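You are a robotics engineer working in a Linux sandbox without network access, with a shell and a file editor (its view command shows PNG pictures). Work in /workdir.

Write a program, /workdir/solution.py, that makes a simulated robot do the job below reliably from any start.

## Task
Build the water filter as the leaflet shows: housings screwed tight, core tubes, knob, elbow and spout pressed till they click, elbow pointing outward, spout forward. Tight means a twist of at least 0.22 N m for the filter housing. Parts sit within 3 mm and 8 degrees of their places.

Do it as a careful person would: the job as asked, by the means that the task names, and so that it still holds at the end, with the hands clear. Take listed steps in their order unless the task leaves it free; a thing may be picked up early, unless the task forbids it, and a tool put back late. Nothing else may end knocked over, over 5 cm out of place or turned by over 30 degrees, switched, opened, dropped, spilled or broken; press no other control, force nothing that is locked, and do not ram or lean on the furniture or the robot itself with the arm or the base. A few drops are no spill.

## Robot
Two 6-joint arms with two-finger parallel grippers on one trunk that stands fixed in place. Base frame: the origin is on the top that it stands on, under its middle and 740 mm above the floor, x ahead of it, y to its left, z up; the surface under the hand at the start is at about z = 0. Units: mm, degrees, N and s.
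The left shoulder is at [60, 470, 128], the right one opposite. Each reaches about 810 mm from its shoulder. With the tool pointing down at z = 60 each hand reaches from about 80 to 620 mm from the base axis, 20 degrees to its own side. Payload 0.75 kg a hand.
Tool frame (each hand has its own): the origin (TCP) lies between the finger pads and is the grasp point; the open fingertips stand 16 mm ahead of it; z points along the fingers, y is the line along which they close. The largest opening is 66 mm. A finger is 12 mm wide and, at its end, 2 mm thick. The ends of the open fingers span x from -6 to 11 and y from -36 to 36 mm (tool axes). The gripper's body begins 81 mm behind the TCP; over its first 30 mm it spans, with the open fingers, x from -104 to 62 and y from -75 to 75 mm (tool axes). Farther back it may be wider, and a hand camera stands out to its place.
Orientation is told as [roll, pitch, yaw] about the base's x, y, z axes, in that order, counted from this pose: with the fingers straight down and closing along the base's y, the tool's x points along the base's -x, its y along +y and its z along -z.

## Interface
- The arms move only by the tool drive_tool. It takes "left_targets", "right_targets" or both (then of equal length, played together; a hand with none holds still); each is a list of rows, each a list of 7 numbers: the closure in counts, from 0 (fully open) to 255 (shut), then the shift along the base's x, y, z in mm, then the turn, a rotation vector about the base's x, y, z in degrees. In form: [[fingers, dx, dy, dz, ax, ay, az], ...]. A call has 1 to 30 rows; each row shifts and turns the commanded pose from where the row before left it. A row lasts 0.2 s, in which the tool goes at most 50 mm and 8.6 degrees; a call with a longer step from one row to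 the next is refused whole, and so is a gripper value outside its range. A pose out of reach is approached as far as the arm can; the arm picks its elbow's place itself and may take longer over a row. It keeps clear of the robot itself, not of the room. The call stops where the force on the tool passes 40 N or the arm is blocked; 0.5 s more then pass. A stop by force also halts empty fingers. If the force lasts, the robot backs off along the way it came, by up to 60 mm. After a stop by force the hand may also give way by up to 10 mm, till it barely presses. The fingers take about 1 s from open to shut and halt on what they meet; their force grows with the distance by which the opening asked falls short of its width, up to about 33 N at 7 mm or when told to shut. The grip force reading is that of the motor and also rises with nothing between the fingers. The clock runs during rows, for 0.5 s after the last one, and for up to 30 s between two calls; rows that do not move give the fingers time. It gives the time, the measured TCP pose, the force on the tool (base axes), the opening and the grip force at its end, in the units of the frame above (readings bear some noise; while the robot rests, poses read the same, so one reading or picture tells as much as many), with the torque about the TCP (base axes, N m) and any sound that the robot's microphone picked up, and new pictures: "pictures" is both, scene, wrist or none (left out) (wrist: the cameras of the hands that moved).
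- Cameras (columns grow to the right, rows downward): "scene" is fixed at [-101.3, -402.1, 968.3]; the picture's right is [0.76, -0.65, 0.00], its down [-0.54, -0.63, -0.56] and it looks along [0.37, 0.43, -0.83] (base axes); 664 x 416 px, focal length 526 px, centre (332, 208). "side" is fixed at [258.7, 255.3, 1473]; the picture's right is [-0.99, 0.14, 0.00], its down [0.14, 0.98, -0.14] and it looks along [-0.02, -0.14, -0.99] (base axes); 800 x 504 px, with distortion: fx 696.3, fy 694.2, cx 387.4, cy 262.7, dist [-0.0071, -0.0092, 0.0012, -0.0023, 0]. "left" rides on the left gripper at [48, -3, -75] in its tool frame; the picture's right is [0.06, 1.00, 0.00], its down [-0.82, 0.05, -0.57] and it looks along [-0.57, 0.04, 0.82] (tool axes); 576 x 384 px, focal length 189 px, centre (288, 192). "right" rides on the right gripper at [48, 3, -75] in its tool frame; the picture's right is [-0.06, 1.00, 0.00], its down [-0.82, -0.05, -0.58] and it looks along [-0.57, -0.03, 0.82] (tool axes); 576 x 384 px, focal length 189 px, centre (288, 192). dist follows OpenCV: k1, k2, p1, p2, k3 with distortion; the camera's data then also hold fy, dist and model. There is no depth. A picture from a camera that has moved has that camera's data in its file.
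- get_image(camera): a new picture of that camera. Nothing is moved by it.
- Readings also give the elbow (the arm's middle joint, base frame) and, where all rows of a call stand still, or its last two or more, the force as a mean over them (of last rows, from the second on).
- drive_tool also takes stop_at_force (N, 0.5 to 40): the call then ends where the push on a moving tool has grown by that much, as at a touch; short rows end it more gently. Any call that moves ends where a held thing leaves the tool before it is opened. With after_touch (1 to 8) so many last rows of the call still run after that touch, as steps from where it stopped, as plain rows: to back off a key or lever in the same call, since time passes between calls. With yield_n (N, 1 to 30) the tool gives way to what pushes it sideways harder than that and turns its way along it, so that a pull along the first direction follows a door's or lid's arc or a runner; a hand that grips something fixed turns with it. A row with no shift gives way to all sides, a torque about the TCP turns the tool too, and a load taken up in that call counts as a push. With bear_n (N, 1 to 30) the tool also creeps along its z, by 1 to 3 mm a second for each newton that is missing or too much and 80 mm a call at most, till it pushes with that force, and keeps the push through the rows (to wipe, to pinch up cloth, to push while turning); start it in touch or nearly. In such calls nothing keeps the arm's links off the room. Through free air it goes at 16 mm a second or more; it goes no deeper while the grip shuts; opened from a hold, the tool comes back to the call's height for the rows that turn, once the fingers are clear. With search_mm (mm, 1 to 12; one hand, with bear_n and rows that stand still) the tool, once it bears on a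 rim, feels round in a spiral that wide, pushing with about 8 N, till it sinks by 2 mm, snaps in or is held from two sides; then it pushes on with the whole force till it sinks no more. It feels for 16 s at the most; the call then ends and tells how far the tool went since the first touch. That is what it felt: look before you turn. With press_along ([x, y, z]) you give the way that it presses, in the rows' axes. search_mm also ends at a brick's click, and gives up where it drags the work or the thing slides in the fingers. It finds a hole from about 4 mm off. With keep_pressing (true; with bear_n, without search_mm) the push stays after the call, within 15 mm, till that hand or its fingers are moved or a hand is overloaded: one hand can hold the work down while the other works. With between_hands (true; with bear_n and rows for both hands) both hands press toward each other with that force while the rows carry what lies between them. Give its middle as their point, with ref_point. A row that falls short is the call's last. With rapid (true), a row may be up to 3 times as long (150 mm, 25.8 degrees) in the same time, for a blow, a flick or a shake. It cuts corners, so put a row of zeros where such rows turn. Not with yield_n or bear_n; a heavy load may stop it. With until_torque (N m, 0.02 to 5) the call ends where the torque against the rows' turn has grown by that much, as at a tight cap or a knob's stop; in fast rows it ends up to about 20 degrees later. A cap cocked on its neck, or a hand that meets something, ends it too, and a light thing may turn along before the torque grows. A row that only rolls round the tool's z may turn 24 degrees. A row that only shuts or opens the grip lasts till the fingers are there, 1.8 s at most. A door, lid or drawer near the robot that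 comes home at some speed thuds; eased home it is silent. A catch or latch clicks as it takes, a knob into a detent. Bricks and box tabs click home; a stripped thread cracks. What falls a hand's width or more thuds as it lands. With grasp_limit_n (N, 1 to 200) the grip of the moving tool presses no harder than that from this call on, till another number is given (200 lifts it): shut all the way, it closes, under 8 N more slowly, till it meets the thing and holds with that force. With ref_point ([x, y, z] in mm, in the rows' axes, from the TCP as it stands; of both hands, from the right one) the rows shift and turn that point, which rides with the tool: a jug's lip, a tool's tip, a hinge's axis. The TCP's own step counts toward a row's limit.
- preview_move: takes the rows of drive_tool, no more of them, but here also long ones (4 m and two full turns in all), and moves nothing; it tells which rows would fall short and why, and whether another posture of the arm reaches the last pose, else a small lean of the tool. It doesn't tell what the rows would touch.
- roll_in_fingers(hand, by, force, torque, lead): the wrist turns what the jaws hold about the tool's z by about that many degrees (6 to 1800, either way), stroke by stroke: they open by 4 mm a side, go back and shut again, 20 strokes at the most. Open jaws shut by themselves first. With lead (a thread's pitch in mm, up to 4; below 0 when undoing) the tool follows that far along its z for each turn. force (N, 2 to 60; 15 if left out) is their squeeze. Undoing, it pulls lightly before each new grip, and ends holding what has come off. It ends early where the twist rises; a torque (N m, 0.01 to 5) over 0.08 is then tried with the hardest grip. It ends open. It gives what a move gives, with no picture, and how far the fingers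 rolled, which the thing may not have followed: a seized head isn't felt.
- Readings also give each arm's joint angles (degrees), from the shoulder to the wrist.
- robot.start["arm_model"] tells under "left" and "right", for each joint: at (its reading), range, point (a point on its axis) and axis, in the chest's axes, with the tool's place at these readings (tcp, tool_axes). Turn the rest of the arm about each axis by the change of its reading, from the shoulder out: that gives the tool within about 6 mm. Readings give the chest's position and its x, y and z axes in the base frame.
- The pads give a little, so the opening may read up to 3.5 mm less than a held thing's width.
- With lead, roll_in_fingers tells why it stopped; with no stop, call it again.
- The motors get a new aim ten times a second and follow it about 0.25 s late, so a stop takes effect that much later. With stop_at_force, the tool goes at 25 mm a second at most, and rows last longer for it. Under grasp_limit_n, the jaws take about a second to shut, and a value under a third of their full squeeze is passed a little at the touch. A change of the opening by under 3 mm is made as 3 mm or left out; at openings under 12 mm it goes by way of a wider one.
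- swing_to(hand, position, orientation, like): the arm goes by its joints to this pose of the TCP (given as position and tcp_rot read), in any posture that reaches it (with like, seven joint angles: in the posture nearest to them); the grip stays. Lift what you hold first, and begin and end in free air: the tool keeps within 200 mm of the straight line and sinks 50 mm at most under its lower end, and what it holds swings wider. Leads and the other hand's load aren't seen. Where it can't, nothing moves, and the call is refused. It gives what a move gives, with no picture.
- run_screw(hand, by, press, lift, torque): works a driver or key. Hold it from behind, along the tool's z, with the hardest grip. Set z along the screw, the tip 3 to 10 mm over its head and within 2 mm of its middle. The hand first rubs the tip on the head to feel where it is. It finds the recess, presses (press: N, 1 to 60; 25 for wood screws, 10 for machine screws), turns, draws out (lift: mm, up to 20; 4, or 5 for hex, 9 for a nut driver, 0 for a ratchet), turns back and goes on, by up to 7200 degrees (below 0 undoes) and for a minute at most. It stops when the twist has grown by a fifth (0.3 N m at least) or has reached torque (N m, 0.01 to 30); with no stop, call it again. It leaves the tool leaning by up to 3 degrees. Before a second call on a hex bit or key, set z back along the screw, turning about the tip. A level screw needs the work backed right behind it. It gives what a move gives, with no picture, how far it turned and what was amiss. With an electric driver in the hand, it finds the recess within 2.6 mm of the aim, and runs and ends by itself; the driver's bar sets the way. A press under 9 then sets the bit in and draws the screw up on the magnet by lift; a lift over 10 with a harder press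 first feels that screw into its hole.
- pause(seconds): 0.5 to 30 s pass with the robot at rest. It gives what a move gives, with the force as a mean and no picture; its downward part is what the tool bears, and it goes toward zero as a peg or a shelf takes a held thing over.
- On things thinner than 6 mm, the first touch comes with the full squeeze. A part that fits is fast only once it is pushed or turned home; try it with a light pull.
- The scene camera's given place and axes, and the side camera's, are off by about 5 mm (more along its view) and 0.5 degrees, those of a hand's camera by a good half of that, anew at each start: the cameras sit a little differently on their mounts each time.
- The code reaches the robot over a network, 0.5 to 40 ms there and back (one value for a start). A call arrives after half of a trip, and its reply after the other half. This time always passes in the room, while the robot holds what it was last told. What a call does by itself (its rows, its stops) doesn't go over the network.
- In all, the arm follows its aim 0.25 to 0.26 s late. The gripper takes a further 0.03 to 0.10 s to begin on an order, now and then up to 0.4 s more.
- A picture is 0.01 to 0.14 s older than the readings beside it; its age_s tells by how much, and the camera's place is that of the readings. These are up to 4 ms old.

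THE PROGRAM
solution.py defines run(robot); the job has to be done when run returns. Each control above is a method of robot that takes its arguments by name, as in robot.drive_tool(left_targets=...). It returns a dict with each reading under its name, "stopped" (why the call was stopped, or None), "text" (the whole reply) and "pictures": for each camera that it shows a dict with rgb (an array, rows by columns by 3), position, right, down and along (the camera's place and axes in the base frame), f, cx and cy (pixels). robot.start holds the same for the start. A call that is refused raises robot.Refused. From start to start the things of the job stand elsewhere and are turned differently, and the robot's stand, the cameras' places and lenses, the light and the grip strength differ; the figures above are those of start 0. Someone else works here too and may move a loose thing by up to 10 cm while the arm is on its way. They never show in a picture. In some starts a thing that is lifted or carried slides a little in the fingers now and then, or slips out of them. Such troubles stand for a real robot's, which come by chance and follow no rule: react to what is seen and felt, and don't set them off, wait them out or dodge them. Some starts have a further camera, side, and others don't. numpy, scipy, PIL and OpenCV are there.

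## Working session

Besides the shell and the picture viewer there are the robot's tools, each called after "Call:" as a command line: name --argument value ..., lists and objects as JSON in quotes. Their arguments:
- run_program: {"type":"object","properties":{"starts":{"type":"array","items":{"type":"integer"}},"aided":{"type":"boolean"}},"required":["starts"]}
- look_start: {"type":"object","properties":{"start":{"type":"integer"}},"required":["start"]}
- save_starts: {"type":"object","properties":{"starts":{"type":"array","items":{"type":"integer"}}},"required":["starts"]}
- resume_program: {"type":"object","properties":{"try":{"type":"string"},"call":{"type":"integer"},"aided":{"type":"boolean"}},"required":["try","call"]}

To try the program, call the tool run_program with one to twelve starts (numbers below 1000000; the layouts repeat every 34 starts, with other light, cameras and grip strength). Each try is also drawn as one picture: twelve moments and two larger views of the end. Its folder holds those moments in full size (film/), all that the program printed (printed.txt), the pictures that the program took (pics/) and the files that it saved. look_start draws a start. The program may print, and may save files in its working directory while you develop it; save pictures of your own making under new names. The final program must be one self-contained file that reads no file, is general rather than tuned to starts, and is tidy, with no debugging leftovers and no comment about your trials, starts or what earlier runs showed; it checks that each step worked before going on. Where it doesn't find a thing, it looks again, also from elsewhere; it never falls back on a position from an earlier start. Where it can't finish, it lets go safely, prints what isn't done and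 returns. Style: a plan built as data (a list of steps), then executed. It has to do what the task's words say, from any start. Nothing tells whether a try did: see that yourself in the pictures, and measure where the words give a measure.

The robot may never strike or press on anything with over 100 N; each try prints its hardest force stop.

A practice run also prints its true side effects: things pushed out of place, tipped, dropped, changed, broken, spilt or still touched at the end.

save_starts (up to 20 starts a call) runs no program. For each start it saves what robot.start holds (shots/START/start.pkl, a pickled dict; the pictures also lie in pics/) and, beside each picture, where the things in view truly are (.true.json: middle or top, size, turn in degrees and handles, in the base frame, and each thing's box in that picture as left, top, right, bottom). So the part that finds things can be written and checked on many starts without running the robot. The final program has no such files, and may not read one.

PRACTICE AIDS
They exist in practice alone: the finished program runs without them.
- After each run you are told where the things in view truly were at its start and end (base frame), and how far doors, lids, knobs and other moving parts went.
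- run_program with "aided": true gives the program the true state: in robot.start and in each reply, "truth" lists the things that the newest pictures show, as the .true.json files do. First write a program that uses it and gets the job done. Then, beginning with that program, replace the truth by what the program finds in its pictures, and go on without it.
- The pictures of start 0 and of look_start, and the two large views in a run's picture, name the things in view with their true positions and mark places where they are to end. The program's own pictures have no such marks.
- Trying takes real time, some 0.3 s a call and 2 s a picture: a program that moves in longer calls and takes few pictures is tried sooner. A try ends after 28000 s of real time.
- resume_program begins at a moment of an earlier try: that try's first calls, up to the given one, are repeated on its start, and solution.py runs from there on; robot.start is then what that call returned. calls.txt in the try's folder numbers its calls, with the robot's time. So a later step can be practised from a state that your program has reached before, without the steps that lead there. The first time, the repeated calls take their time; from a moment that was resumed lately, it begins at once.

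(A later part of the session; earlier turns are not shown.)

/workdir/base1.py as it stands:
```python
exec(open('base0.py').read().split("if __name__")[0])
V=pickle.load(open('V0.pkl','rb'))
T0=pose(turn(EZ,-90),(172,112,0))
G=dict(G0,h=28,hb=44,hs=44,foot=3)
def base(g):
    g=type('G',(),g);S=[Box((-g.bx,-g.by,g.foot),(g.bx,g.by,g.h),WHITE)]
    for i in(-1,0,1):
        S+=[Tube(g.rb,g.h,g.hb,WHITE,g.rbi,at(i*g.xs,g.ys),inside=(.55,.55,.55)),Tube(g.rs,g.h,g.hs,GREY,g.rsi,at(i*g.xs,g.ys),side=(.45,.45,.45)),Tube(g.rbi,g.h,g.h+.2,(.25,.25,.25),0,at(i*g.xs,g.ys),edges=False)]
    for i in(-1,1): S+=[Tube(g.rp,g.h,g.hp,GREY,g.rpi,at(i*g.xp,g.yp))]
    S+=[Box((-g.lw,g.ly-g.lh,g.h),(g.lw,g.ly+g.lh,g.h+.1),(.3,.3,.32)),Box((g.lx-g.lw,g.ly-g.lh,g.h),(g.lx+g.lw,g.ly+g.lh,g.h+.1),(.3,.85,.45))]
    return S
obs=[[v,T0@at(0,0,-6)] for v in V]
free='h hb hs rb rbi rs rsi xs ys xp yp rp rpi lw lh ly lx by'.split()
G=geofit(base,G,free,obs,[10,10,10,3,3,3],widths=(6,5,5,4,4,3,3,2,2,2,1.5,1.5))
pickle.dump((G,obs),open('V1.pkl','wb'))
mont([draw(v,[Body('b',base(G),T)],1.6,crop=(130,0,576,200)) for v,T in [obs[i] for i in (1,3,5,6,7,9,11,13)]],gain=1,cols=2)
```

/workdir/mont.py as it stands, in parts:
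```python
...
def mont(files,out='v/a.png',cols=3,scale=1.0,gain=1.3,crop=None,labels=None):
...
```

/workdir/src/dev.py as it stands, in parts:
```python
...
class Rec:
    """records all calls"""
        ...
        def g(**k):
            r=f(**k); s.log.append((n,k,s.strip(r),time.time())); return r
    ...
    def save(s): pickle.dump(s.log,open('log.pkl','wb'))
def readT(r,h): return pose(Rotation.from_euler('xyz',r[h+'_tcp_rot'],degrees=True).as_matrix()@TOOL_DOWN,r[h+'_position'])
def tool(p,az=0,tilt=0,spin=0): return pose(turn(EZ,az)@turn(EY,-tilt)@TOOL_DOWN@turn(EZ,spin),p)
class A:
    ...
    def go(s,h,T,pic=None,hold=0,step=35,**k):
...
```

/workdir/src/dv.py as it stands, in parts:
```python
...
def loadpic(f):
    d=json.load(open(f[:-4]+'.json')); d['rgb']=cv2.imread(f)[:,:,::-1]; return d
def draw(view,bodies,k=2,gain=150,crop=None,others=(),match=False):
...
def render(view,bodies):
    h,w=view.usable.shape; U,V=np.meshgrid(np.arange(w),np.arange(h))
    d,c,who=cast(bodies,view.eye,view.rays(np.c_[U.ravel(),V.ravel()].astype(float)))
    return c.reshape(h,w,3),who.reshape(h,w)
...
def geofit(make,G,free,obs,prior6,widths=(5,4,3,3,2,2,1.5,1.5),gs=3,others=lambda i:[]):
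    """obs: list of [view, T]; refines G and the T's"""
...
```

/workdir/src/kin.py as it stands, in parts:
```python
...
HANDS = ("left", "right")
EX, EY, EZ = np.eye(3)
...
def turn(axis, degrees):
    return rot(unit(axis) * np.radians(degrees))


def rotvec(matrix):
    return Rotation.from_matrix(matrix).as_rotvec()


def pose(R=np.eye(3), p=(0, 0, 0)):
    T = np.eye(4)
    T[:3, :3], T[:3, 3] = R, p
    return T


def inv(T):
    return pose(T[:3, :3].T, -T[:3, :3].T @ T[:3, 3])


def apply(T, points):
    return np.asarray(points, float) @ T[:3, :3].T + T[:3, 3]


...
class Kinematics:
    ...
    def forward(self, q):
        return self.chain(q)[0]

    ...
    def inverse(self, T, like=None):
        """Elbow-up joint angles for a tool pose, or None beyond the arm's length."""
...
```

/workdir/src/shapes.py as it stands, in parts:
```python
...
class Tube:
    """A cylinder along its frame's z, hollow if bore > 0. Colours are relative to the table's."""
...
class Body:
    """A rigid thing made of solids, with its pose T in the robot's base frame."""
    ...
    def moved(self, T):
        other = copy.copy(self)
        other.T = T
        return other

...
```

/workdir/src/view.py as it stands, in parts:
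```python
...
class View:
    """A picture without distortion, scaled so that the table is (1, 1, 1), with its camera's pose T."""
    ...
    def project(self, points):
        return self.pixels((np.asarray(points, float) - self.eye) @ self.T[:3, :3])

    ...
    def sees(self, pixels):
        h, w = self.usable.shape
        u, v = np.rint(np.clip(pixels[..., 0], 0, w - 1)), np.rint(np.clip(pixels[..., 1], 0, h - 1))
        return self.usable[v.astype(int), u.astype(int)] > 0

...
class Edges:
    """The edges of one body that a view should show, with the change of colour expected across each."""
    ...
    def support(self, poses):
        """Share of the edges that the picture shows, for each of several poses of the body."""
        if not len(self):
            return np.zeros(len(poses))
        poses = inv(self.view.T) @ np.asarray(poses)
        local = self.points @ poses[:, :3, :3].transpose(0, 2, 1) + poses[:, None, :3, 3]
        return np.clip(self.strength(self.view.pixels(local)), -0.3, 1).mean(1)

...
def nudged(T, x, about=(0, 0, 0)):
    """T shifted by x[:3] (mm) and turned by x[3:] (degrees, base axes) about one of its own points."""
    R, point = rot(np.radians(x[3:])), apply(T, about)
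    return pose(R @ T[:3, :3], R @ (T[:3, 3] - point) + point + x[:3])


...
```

```bash
cd /workdir; cat > meas1.py <<'E'
exec(open('cal0.py').read().split("if __name__")[0])
D=pickle.load(open('cal0.pkl','rb'))
CAL={'left':([-1.88,0.44,-0.42,6.86,1.68,-0.3],[-0.95,6.23,0.23,0.21],[0.05,2.41,-0.03,0.1,-0.04,-0.02],[89.95,94.12,92.98]),'right':([-1.38,-0.42,-0.11,3.37,0.42,-2.66],[0.12,2.6,0.03,-0.35],[0.29,-1.75,3.65,-0.02,-0.19,0.],[78.12,92.09,96.62])}
VS={}
for run in('005','006'):
  d=f'runs/{run}_start24';L=pickle.load(open(d+'/log.pkl','rb'))
  for h in HANDS:
    K,rows=D[24,h];M=np.mean([inv(readT(x['r'],h))@x['C0'] for x in rows],axis=0);M[:3,:3]=Rotation.from_matrix(M[:3,:3]).as_matrix()
    off,W,dm,w=map(np.array,CAL[h]);M=nudged(M,dm);W=nudged(np.eye(4),np.r_[W[:3],0,0,W[3]],(280,0,0))
    F=sorted(glob.glob(f'{d}/pics/*_{h}.png'))[1:];R=[r for n,k,r,_ in L[1:] if h in (r.get('pictures') or {})]
    for f,r in zip(F,R):
        if r[h+'_width']<60: continue
        v=View(loadpic(f),inv(W)@K.forward(K.inverse(readT(r,h))+off)@M,w)
        C=v.T;v.T=M
        for sg in(1,-1):
            U=(np.array([[21.1,29.8,-48],[8.3,0.5,16.8],[-1.4,0,15.3],[-27.2,7.1,-56]])+[0,33,0])*[1,sg,1];p=v.project(U)
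            far=288+sg*400;poly=np.vstack([[far,p[0,1]-sg*0-25],p,[p[3,0],500],[far,500]])
            cv2.fillPoly(v.usable,[poly.astype('int32')],0);cv2.polylines(v.usable,[poly.astype('int32')],True,0,5)
        v.T=C;VS[run+'_'+os.path.basename(f)[:-4]]=v
pickle.dump(VS,open('VS.pkl','wb'))
def near(p,n=8,maxd=330):
    o=[]
    for k,v in VS.items():
        l=apply(inv(v.T),p);uv=v.project(np.array(p))
        if l[2]>20 and v.sees(uv+np.array([[0,0],[12,0],[-12,0],[0,12],[0,-12]])).all() and np.linalg.norm(l)<maxd: o.append((l[2],k))
    return [k for _,k in sorted(o)[:n]]
if __name__=='__main__':
  ims=[];lab=[]
  for name,p in(('elbow',(296,555,15)),('knob',(480,-170,7)),('spout',(340,165,10)),('hous',(296,-161,28))):
    for k in near(p,6,400):
        v=VS[k];uv=v.project(np.array(p,float));z=apply(inv(v.T),p)[2];r=188/z*(35 if name in('elbow','knob') else 85)
        Mx=np.array([[130/r,0,130-uv[0]*130/r],[0,130/r,130-uv[1]*130/r]])
        ims.append(np.clip(cv2.warpAffine(v.image[:,:,::-1],Mx,(260,260),flags=cv2.INTER_CUBIC)*140,0,255).astype('uint8'));lab.append(k)
  mont(ims,cols=6,gain=1,labels=lab)
E
python3 meas1.py
```

```text
(no output)
```

View /workdir/v/a.png

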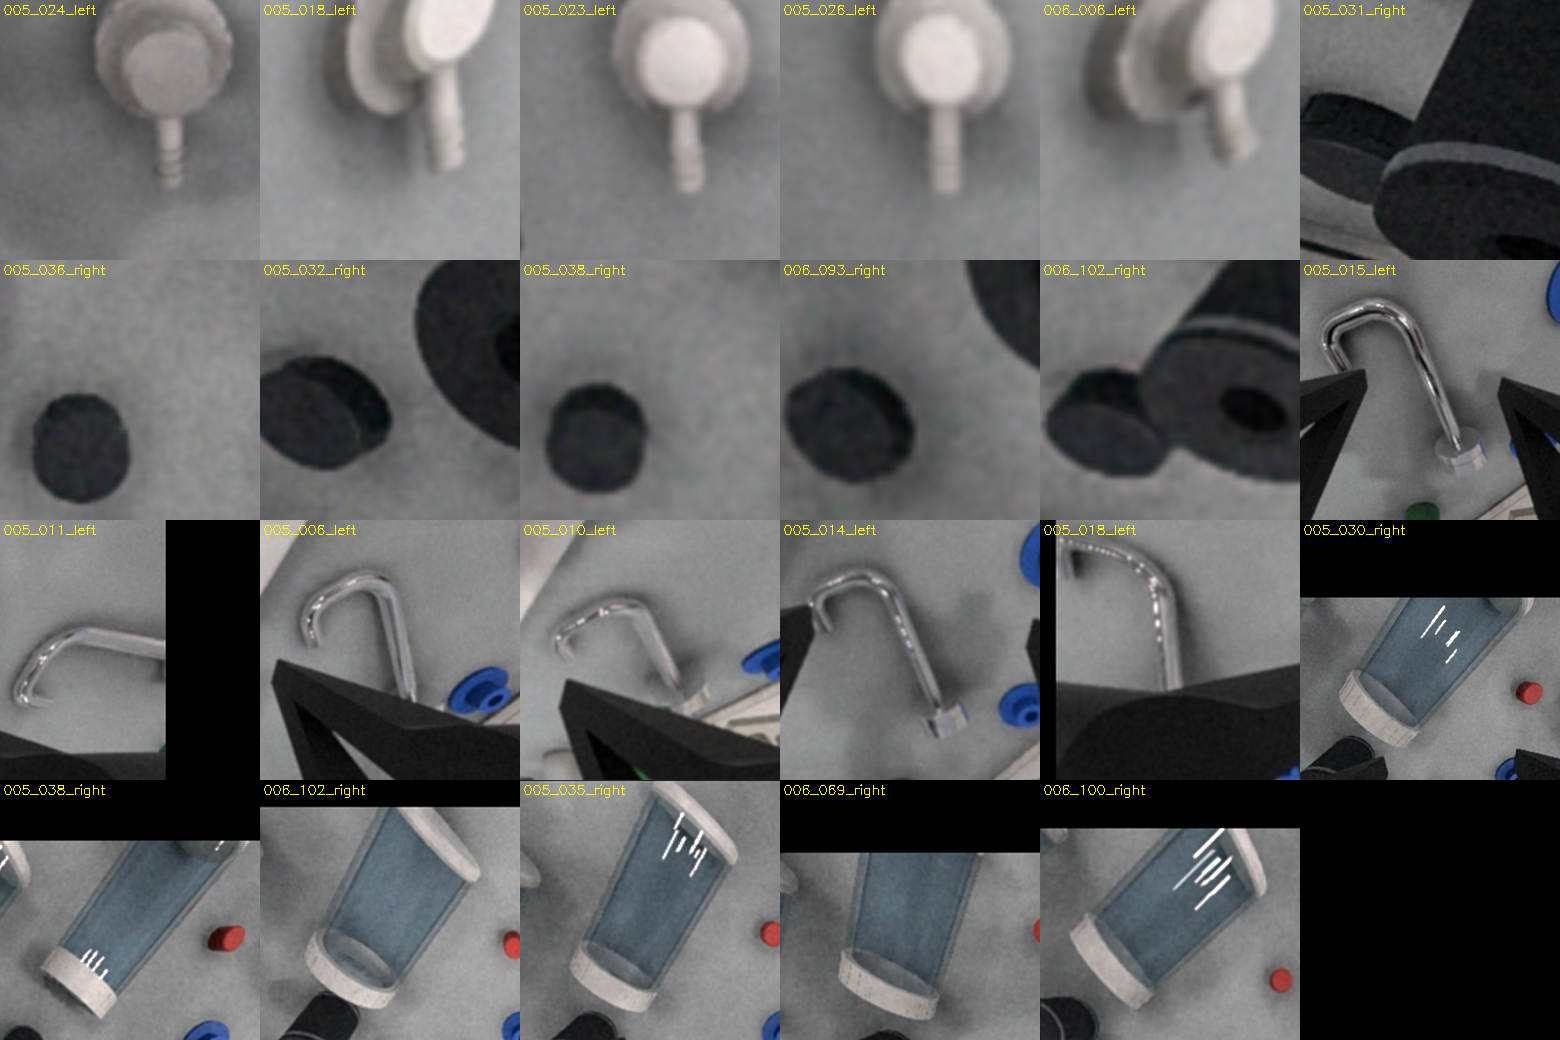

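```bash
cd /workdir; cat > e4.py <<'E'
def run(robot):
    robot=Rec(robot); a=A(robot)
    try:
        h='left'
        a.go(h,tool([280,560,200],20,0))
        for p,az,tilt,spin in [([270,563,75],20,0,0),([250,560,75],20,20,0),([250,555,65],20,35,0),([260,560,75],20,0,0),([275,560,70],-30,0,0),([275,575,65],-70,0,0),([277,590,70],-80,25,0),([277,590,60],-80,40,0),([277,570,100],-60,10,0),([277,570,200],-20,0,0),
           ([330,330,200],-40,0,0),([370,160,190],-40,0,0),([390,160,70],-20,0,0),([420,160,70],-20,0,0),([380,175,65],-70,0,0),([375,200,60],-80,25,0),([310,185,65],-80,0,0),([350,160,70],-120,0,0),([370,150,70],-170,0,0),([330,160,80],-170,0,0),([330,160,200],-90,0,0),([330,300,200],-40,0,0),([280,470,200],0,0,0)]:
            a.go(h,tool(p,az,tilt,spin),hold=3,pic='wrist')
        h='right'
        a.go(h,tool([396,-400,200],0,0))
        for p,az,tilt,spin in [([320,-170,190],20,0,0),([300,-161,100],0,0,0),([260,-161,100],0,15,0),([300,-161,100],60,0,0),([296,-190,95],90,10,0),([296,-161,100],130,0,0),([310,-161,110],175,0,0),([310,-161,200],90,0,0),([470,-220,200],50,0,0),([490,-210,80],70,0,0),([490,-230,70],80,20,0),([470,-220,200],50,0,0)]:
            a.go(h,tool(p,az,tilt,spin),hold=3,pic='wrist')
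    finally: robot.save()
E
cat src/kin.py src/dev.py e4.py > solution.py
```

```text
(no output)
```

Call:
run_program --starts '[24]'

```text
start 24: the program ran to its end; ended at 77 s after 37 calls; force stops 0; side effects: none; picture: runs/007_start24/film.png
truly, at the start (base frame, mm): filter base middle [172.0, 112.0, 29.0], turned -90.0 degrees; seal ring middle [227.0, 446.0, 19.0], turned -90.0 degrees; white cartridge middle [396.0, -31.0, 35.0], turned -23.0 degrees; top disc middle [374.0, 264.0, 8.0], turned 119.0 degrees; seal ring middle [322.0, 446.0, 19.0], turned -90.0 degrees; black cartridge middle [409.0, -154.0, 35.0], turned -53.0 degrees; top disc middle [306.0, -21.0, 8.0], turned 38.0 degrees; seal ring middle [417.0, 445.0, 19.0], turned -90.0 degrees; green cartridge middle [425.0, 40.0, 35.0], turned -45.0 degrees; top disc middle [447.0, 176.0, 8.0], turned 8.0 degrees; inlet strainer middle [89.0, -86.0, 9.0], turned 16.0 degrees; check valve middle [256.0, -86.0, 9.0], turned 65.0 degrees; core tube middle [211.0, 360.0, 62.0], turned -90.0 degrees; filter housing middle [102.0, -218.0, 28.0], turned -20.0 degrees; core tube middle [266.0, 359.0, 62.0], turned -90.0 degrees; filter housing middle [296.0, -161.0, 28.0], turned -178.0 degrees
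truly, at the end (base frame, mm): filter base middle [172.0, 112.0, 29.0], turned -90.0 degrees; seal ring middle [227.0, 446.0, 19.0], turned -90.0 degrees; white cartridge middle [396.0, -31.0, 35.0], turned -23.0 degrees; top disc middle [374.0, 264.0, 8.0], turned 119.0 degrees; seal ring middle [322.0, 446.0, 19.0], turned -90.0 degrees; black cartridge middle [409.0, -154.0, 35.0], turned -53.0 degrees; top disc middle [306.0, -21.0, 8.0], turned 38.0 degrees; seal ring middle [417.0, 445.0, 19.0], turned -90.0 degrees; green cartridge middle [425.0, 40.0, 35.0], turned -45.0 degrees; top disc middle [447.0, 176.0, 8.0], turned 8.0 degrees; inlet strainer middle [89.0, -86.0, 9.0], turned 16.0 degrees; check valve middle [256.0, -86.0, 9.0], turned 65.0 degrees; core tube middle [211.0, 360.0, 62.0], turned -90.0 degrees; filter housing middle [102.0, -218.0, 28.0], turned -20.0 degrees; core tube middle [266.0, 359.0, 62.0], turned -90.0 degrees; filter housing middle [296.0, -161.0, 28.0], turned -178.0 degrees
```

```bash
cd /workdir; cat runs/007_start24/printed.txt | head; sed -i "s/for run in('005','006')/for run in('005','006','007')/; s/(296,555,15)/(285,566,15)/; s/('spout',(340,165,10))/('spout',(385,152,15))/;s/(35 if name in('elbow','knob') else 85)/(35 if name in('elbow','knob','spout') else 75)/" meas1.py; python3 meas1.py
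```

```text
(no output)
```

View /workdir/v/a.png

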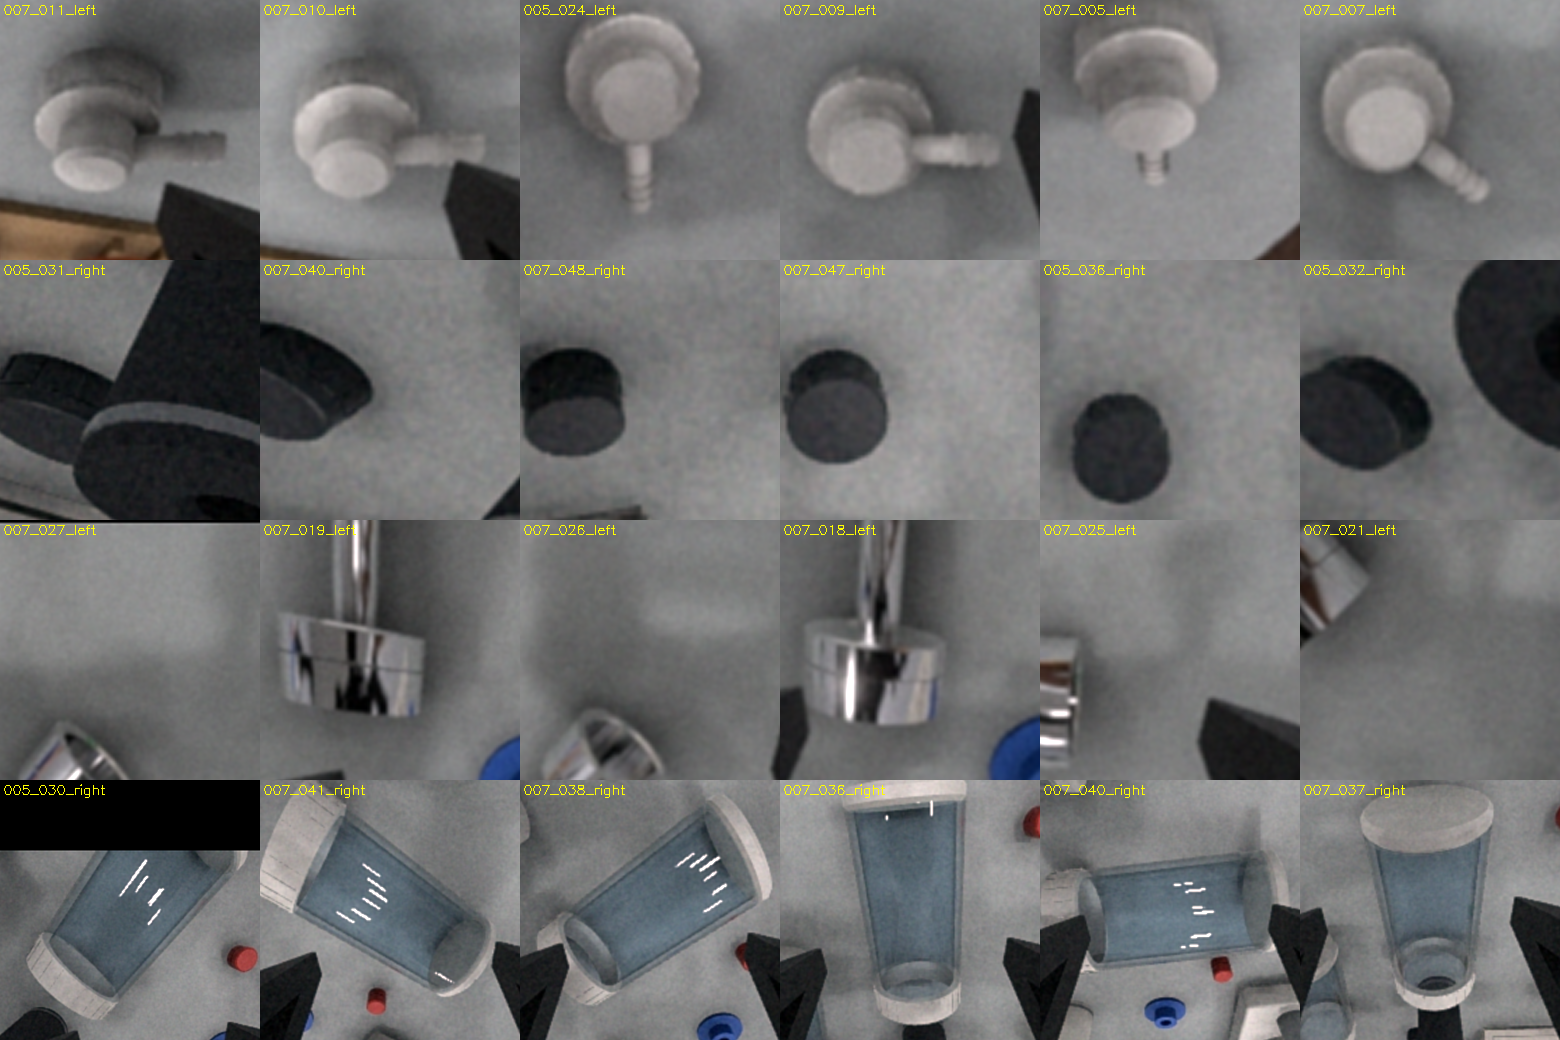

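```bash
cd /workdir; cat > meas2.py <<'E'
exec(open('cal0.py').read().split("if __name__")[0])
VS=pickle.load(open('VS.pkl','rb'))
exec('def near'+open('meas1.py').read().split('def near')[1].split('if __name__')[0])
CHROME=np.array([1.5,1.5,1.55])
ims=[]
def go(name,make,G,T,free,n=8,span=12,yaws=(0,),show=3,R=35,others=[],widths=(4,3,3,2,2,1.5,1.5),pri=(1.5,1.5,1.5,.7,.7,.7),zfree=.3):
    mk=lambda g:make(type('G',(),g))
    b=Body(name,mk(G),T);V=[VS[k] for k in near(apply(T,b.centre),n,330)]
    for sp,st in((span,2),(2,1)):
        best=(-9,)
        for y in yaws:
            b1=b.moved(nudged(b.T,np.array([0,0,0,0,0,y]),b.centre));Ts=[at(x,yy)@b1.T for x in np.arange(-sp,sp+1,st) for yy in np.arange(-sp,sp+1,st)]
            s=sum(Edges(v,b1,others).support(Ts) for v in V)
            if s.max()>best[0]: best=(s.max(),Ts[s.argmax()])
        b.T=best[1];yaws=(0,)
    for it in range(2):
        b=Body(name,mk(G),b.T);b.T=fit(V,b,others,[5,5,zfree,.1,.1,5])[0]
        obs=[[v,b.T] for v in V]
        G=geofit(mk,G,free.split(),obs,pri,widths,others=lambda i:others)
    print(name,b.T[:3,3],np.degrees(rotvec(b.T[:3,:3])))
    b=Body(name,mk(G),b.T)
    for v,T in obs[:show]:
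        c=apply(T,b.centre);uv=v.project(c);r=188/apply(inv(v.T),c)[2]*R
        im=draw(v,[b.moved(T)],130/r,crop=(uv[0]-r,uv[1]-r,uv[0]+r,uv[1]+r),others=others);ims.append(im[:260,:260])
    v,T=obs[0];c,who=render(v,[b.moved(T)]+others);cols=np.round(c,2)
    for s in b.solids:
        rows=[]
        for v,T in obs:
            c,who=render(v,[b.moved(T)]+others);m=(who==0)&(v.usable>0)
            sh=c/s.colour; m&=(np.ptp(sh,axis=2)<1e-6)&(sh[...,0]>.45)&(sh[...,0]<1.001)
            m=cv2.erode(m.astype('uint8'),np.ones((3,3)))>0
            rows.append(v.image[m]/sh[m])
        rows=np.vstack(rows)
        if len(rows): print('    colour',s.colour,'->',np.median(rows,0))
    return G,b
if __name__=='__main__':
    W=(1.35,1.3,1.25);BL=(.2,.4,1.1);K=(.2,.2,.21)
    go('disc',lambda g:[Tube(g.r,0,g.h,BL,g.b),Tube(g.r2,g.h,g.h2,BL,g.b)],dict(r=21,h=3,r2=11,h2=16,b=5.5),at(374,264),'r h r2 h2 b')
    go('black',lambda g:[Tube(g.r,0,g.h,K,g.b),Tube(g.rb,g.b0,g.b1,(.55,.55,.58),g.r)],dict(r=18,h=70,b=6,rb=18.5,b0=64,b1=67),at(409,-154),'r h b rb b0 b1',R=55)
    go('white',lambda g:[Tube(g.r,0,g.h,W,g.b),Tube(g.rb,g.b0,g.b1,(.55,.55,.58),g.r),Tube(g.rb,g.c0,g.c1,(.55,.55,.58),g.r)],dict(r=18,h=70,b=6,rb=18.5,b0=64,b1=67,c0=3,c1=6),at(396,-31),'r h b b0 b1 c0 c1',R=55)
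    go('green',lambda g:[Tube(g.r,0,g.h,(.3,.85,.45),g.b),Tube(g.rb,g.b0,g.b1,(.55,.55,.58),g.r)],dict(r=18,h=70,b=6,rb=18.5,b0=64,b1=67),at(425,40),'r h b',R=55)
    go('valve',lambda g:[Tube(g.r,0,g.h,(1.1,.3,.28))],dict(r=8,h=18),at(256,-86),'r h',R=20)
    go('strainer',lambda g:[Tube(g.r,0,g.h,(1.2,.9,.2))],dict(r=8,h=18),at(89,-86),'r h',R=20)
    go('knob',lambda g:[Tube(g.r,0,g.h,K)],dict(r=13,h=16),at(492,-160),'r h',span=20,R=25)
    go('elbow',lambda g:[Tube(g.r,0,g.h,W),Tube(g.r2,g.h,g.h2,W),rod((0,0,g.zb),(g.l,0,g.zb),g.rb,W)],dict(r=17.5,h=16,r2=10,h2=33,zb=26,l=35,rb=3.5),pose(turn(EZ,20),(277,566,0)),'r h r2 h2 zb l rb',span=14,yaws=(-10,-5,0,5,10))
    mont(ims,cols=6,gain=1)
E
time python3 meas2.py
```

```text
rms 0.19 r=20.98(0.04) h=3.61(0.07) r2=10.98(0.03) h2=15.63(0.08) b=5.40(0.03)
rms 0.2 r=20.97(0.04) h=3.61(0.07) r2=10.98(0.03) h2=15.62(0.08) b=5.40(0.03)
disc [373.75 264.7    0.97] [0.06 0.07 0.14]
    colour [0.2 0.4 1.1] -> [0.32 0.55 1.05]
    colour [0.2 0.4 1.1] -> [0.32 0.55 1.05]
rms 0.28 r=18.52(0.03) h=71.40(0.19) b=5.95(0.06) rb=18.68(0.05) b0=64.96(0.24) b1=68.48(0.24)
rms 0.28 r=18.54(0.03) h=71.64(0.19) b=5.94(0.06) rb=18.73(0.05) b0=65.29(0.24) b1=68.77(0.24)
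black [ 410.18 -154.16    0.08] [-0.05 -0.26  3.4 ]
    colour [0.2  0.2  0.21] -> [0.25 0.27 0.29]
    colour [0.55 0.55 0.58] -> [0.82 0.84 0.88]
rms 0.32 r=19.02(0.04) h=65.75(0.15) b=6.04(0.09) b0=61.69(1.44) b1=63.23(1.04) c0=-0.52(0.16) c1=3.70(1.42)Traceback (most recent call last):
  File "/workdir/meas2.py", line 40, in <module>
    go('white',lambda g:[Tube(g.r,0,g.h,W,g.b),Tube(g.rb,g.b0,g.b1,(.55,.55,.58),g.r),Tube(g.rb,g.c0,g.c1,(.55,.55,.58),g.r)],dict(r=18,h=70,b=6,rb=18.5,b0=64,b1=67,c0=3,c1=6),at(396,-31),'r h b b0 b1 c0 c1',R=55)
    ~~^^^^^^^^^^^^^^^^^^^^^^^^^^^^^^^^^^^^^^^^^^^^^^^^^^^^^^^^^^^^^^^^^^^^^^^^^^^^^^^^^^^^^^^^^^^^^^^^^^^^^^^^^^^^^^^^^^^^^^^^^^^^^^^^^^^^^^^^^^^^^^^^^^^^^^^^^^^^^^^^^^^^^^^^^^^^^^^^^^^^^^^^^^^^^^^^^^^^^^^^^^^^^^^
  File "/workdir/meas2.py", line 19, in go
    G=geofit(mk,G,free.split(),obs,pri,widths,others=lambda i:others)
  File "<string>", line 35, in geofit
  File "<string>", line 62, in __init__
  File "<string>", line 129, in outline
  File "<string>", line 53, in outline
    a = empty(shape, dtype, order, device=device)
ValueError: negative dimensions are not allowed

real	0m2.518s
user	0m4.459s
sys	0m0.243s
```

View /workdir/v/a.png

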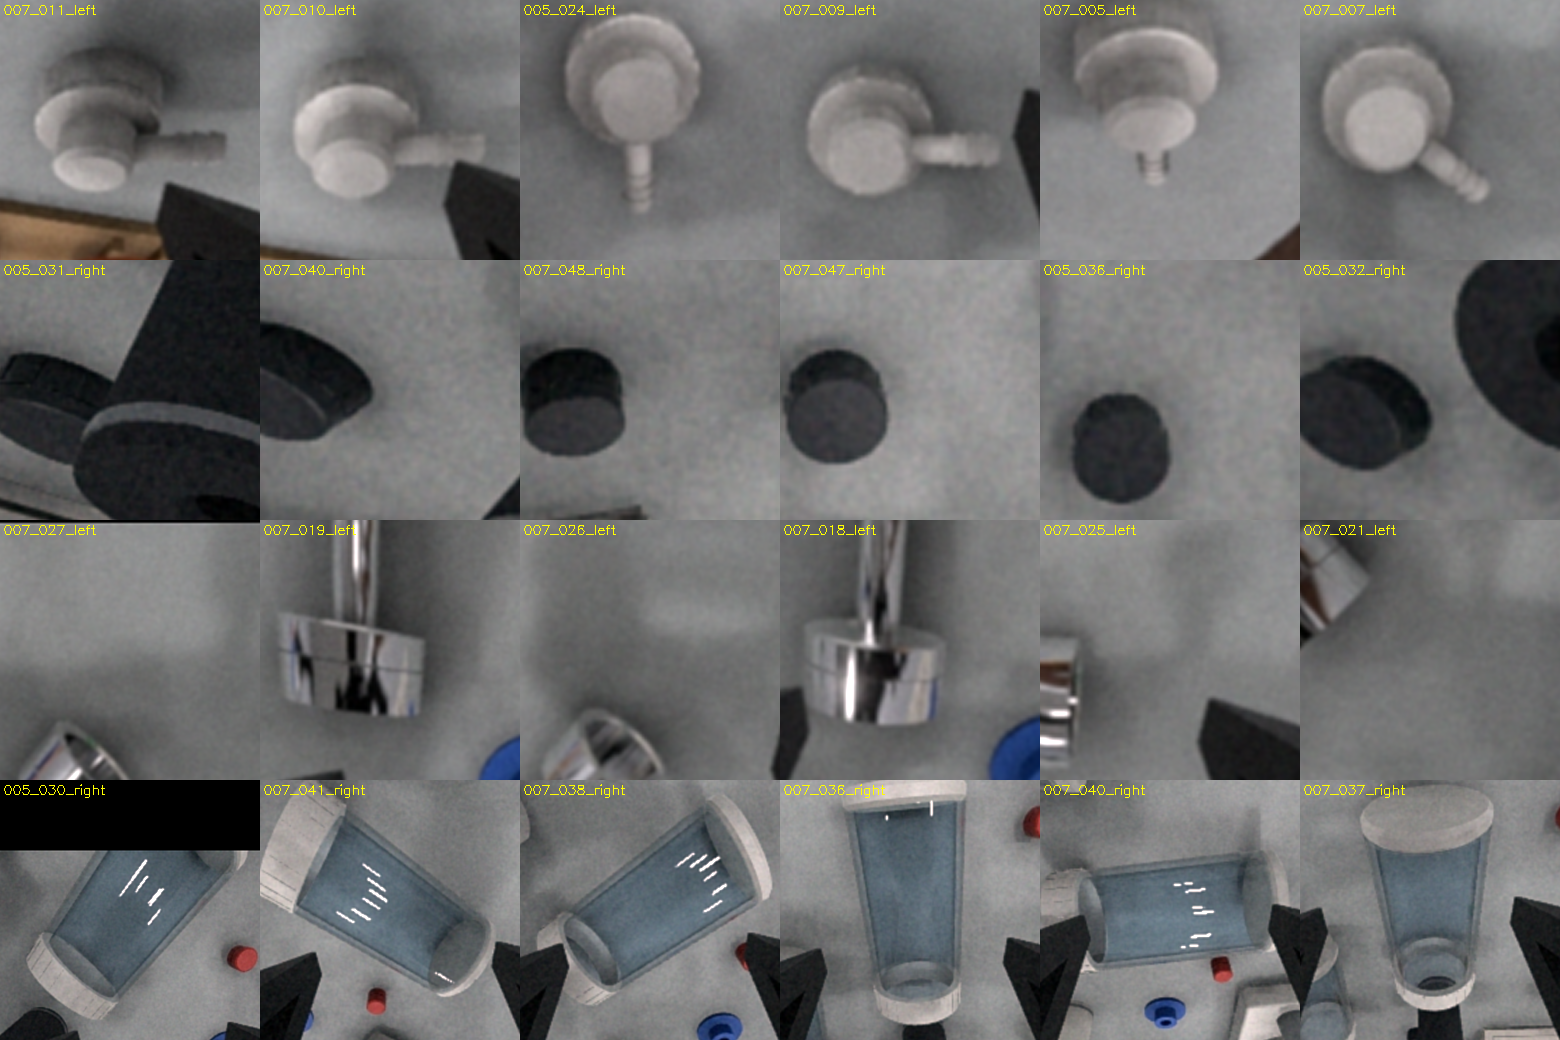

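```bash
cd /workdir; ls; ls src runs; cat src/kin.py
```

```text
V0.pkl
V1.pkl
VS.pkl
an1.py
an2.py
base0.py
base1.py
cal0.pkl
cal0.py
cal1.py
e1.py
e2.py
e3.py
e4.py
fing0.py
fing1.py
fing2.py
meas0.py
meas1.py
meas2.py
mont.py
pics
runs
shots
solution.py
src
start0
truth.py
v
runs:
003_start0
004_start0
004_start1
005_start24
006_start0
006_start24
006_start26
006_start9
007_start24

src:
dev.py
dv.py
kin.py
shapes.py
view.py
import numpy as np
from scipy.spatial.transform import Rotation

HANDS = ("left", "right")
EX, EY, EZ = np.eye(3)
TOOL_DOWN = np.diag([-1.0, 1.0, -1.0])


def unit(v):
    v = np.asarray(v, float)
    return v / max(np.linalg.norm(v), 1e-12)


def rot(vector):
    """Rotation matrix of a rotation vector in radians."""
    x, y, z = vector
    angle = np.sqrt(x * x + y * y + z * z)
    if angle < 1e-12:
        return np.eye(3)
    k = np.array([[0, -z, y], [z, 0, -x], [-y, x, 0]]) / angle
    return np.eye(3) + np.sin(angle) * k + (1 - np.cos(angle)) * (k @ k)


def turn(axis, degrees):
    return rot(unit(axis) * np.radians(degrees))


def rotvec(matrix):
    return Rotation.from_matrix(matrix).as_rotvec()


def pose(R=np.eye(3), p=(0, 0, 0)):
    T = np.eye(4)
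    T[:3, :3], T[:3, 3] = R, p
    return T


def inv(T):
    return pose(T[:3, :3].T, -T[:3, :3].T @ T[:3, 3])


def apply(T, points):
    return np.asarray(points, float) @ T[:3, :3].T + T[:3, 3]


def wrap(degrees):
    return (degrees + 180.0) % 360.0 - 180.0


class Kinematics:
    """Closed-form model of one arm. Joint angles are in degrees, with the right arm's signs."""

    def __init__(self, start, hand):
        model = start["arm_model"][hand]
        points = np.array(model["point"], float)
        self.sign = np.array([1, 1, 1, 1, 1, 1.0]) if hand == "right" else np.array([-1, 1, 1, -1, 1, -1.0])
        self.shoulder = points[1] + np.round(start["chest position"])
        self.upper = np.linalg.norm(points[3] - points[1])
        self.fore = np.linalg.norm(points[5] - points[3])
        self.hand = np.linalg.norm(np.array(model["tcp"]) - points[5])
        up, at = points[3] - points[1], model["at"]
        heading = np.radians(at[0] * self.sign[0])
        self.crank = np.degrees(np.arctan2(up[0] * np.cos(heading) + up[1] * np.sin(heading), up[2])) - at[1]
        self.limits = np.sort(np.delete(np.array(model["range"], float), 2, 0) * self.sign[:, None], axis=1)

    def joints(self, seven):
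        return np.delete(np.array(seven, float), 2) * self.sign

    def seven(self, q):
        return [float(a) for a in np.insert(q * self.sign, 2, 0.0)]

    def chain(self, q):
        """Tool pose, and a point on each joint's axis with that axis."""
        yaw = turn(EZ, q[0])
        elbow = self.shoulder + yaw @ turn(EY, q[1] + self.crank) @ EZ * self.upper
        fore = yaw @ turn(EY, q[1] + q[2]) @ turn(EZ, q[3])
        wrist = elbow + fore[:, 2] * self.fore
        R = fore @ turn(EY, q[4]) @ turn(EZ, q[5])
        points = np.array([self.shoulder, self.shoulder, elbow, wrist, wrist, wrist])
        axes = np.array([EZ, yaw[:, 1], yaw[:, 1], fore[:, 2], fore[:, 1], R[:, 2]])
        return pose(R, wrist + R[:, 2] * self.hand), points, axes

    def forward(self, q):
        return self.chain(q)[0]

    def jacobian(self, q):
        """Tool motion (mm and radians) for each radian of each joint."""
        T, points, axes = self.chain(q)
        return np.vstack([np.cross(axes, T[:3, 3] - points).T, axes.T])

    def inverse(self, T, like=None):
        """Elbow-up joint angles for a tool pose, or None beyond the arm's length."""
        d = T[:3, 3] - T[:3, 2] * self.hand - self.shoulder
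        r = np.linalg.norm(d)
        c = (r * r - self.upper ** 2 - self.fore ** 2) / (2 * self.upper * self.fore)
        if abs(c) >= 1:
            return None
        bend = np.arccos(c)
        lean = np.arctan2(np.hypot(d[0], d[1]), d[2]) - np.arctan2(self.fore * np.sin(bend), self.upper + self.fore * c)
        q = np.array([np.degrees(np.arctan2(d[1], d[0])), np.degrees(lean) - self.crank,
                      np.degrees(bend) + self.crank, 0, 0, 0])
        W = (turn(EZ, q[0]) @ turn(EY, q[1] + q[2])).T @ T[:3, :3]
        q[3:] = np.degrees([np.arctan2(W[1, 2], W[0, 2]), np.arccos(np.clip(W[2, 2], -1, 1)),
                            np.arctan2(W[2, 1], -W[2, 0])])
        if like is not None:
            other = np.array([*q[:3], q[3] + 180, -q[4], q[5] + 180])
            options = [like + wrap(a - like) for a in (q, other)]
            q = min(options, key=lambda a: np.abs(a - like).sum())
        return q
```

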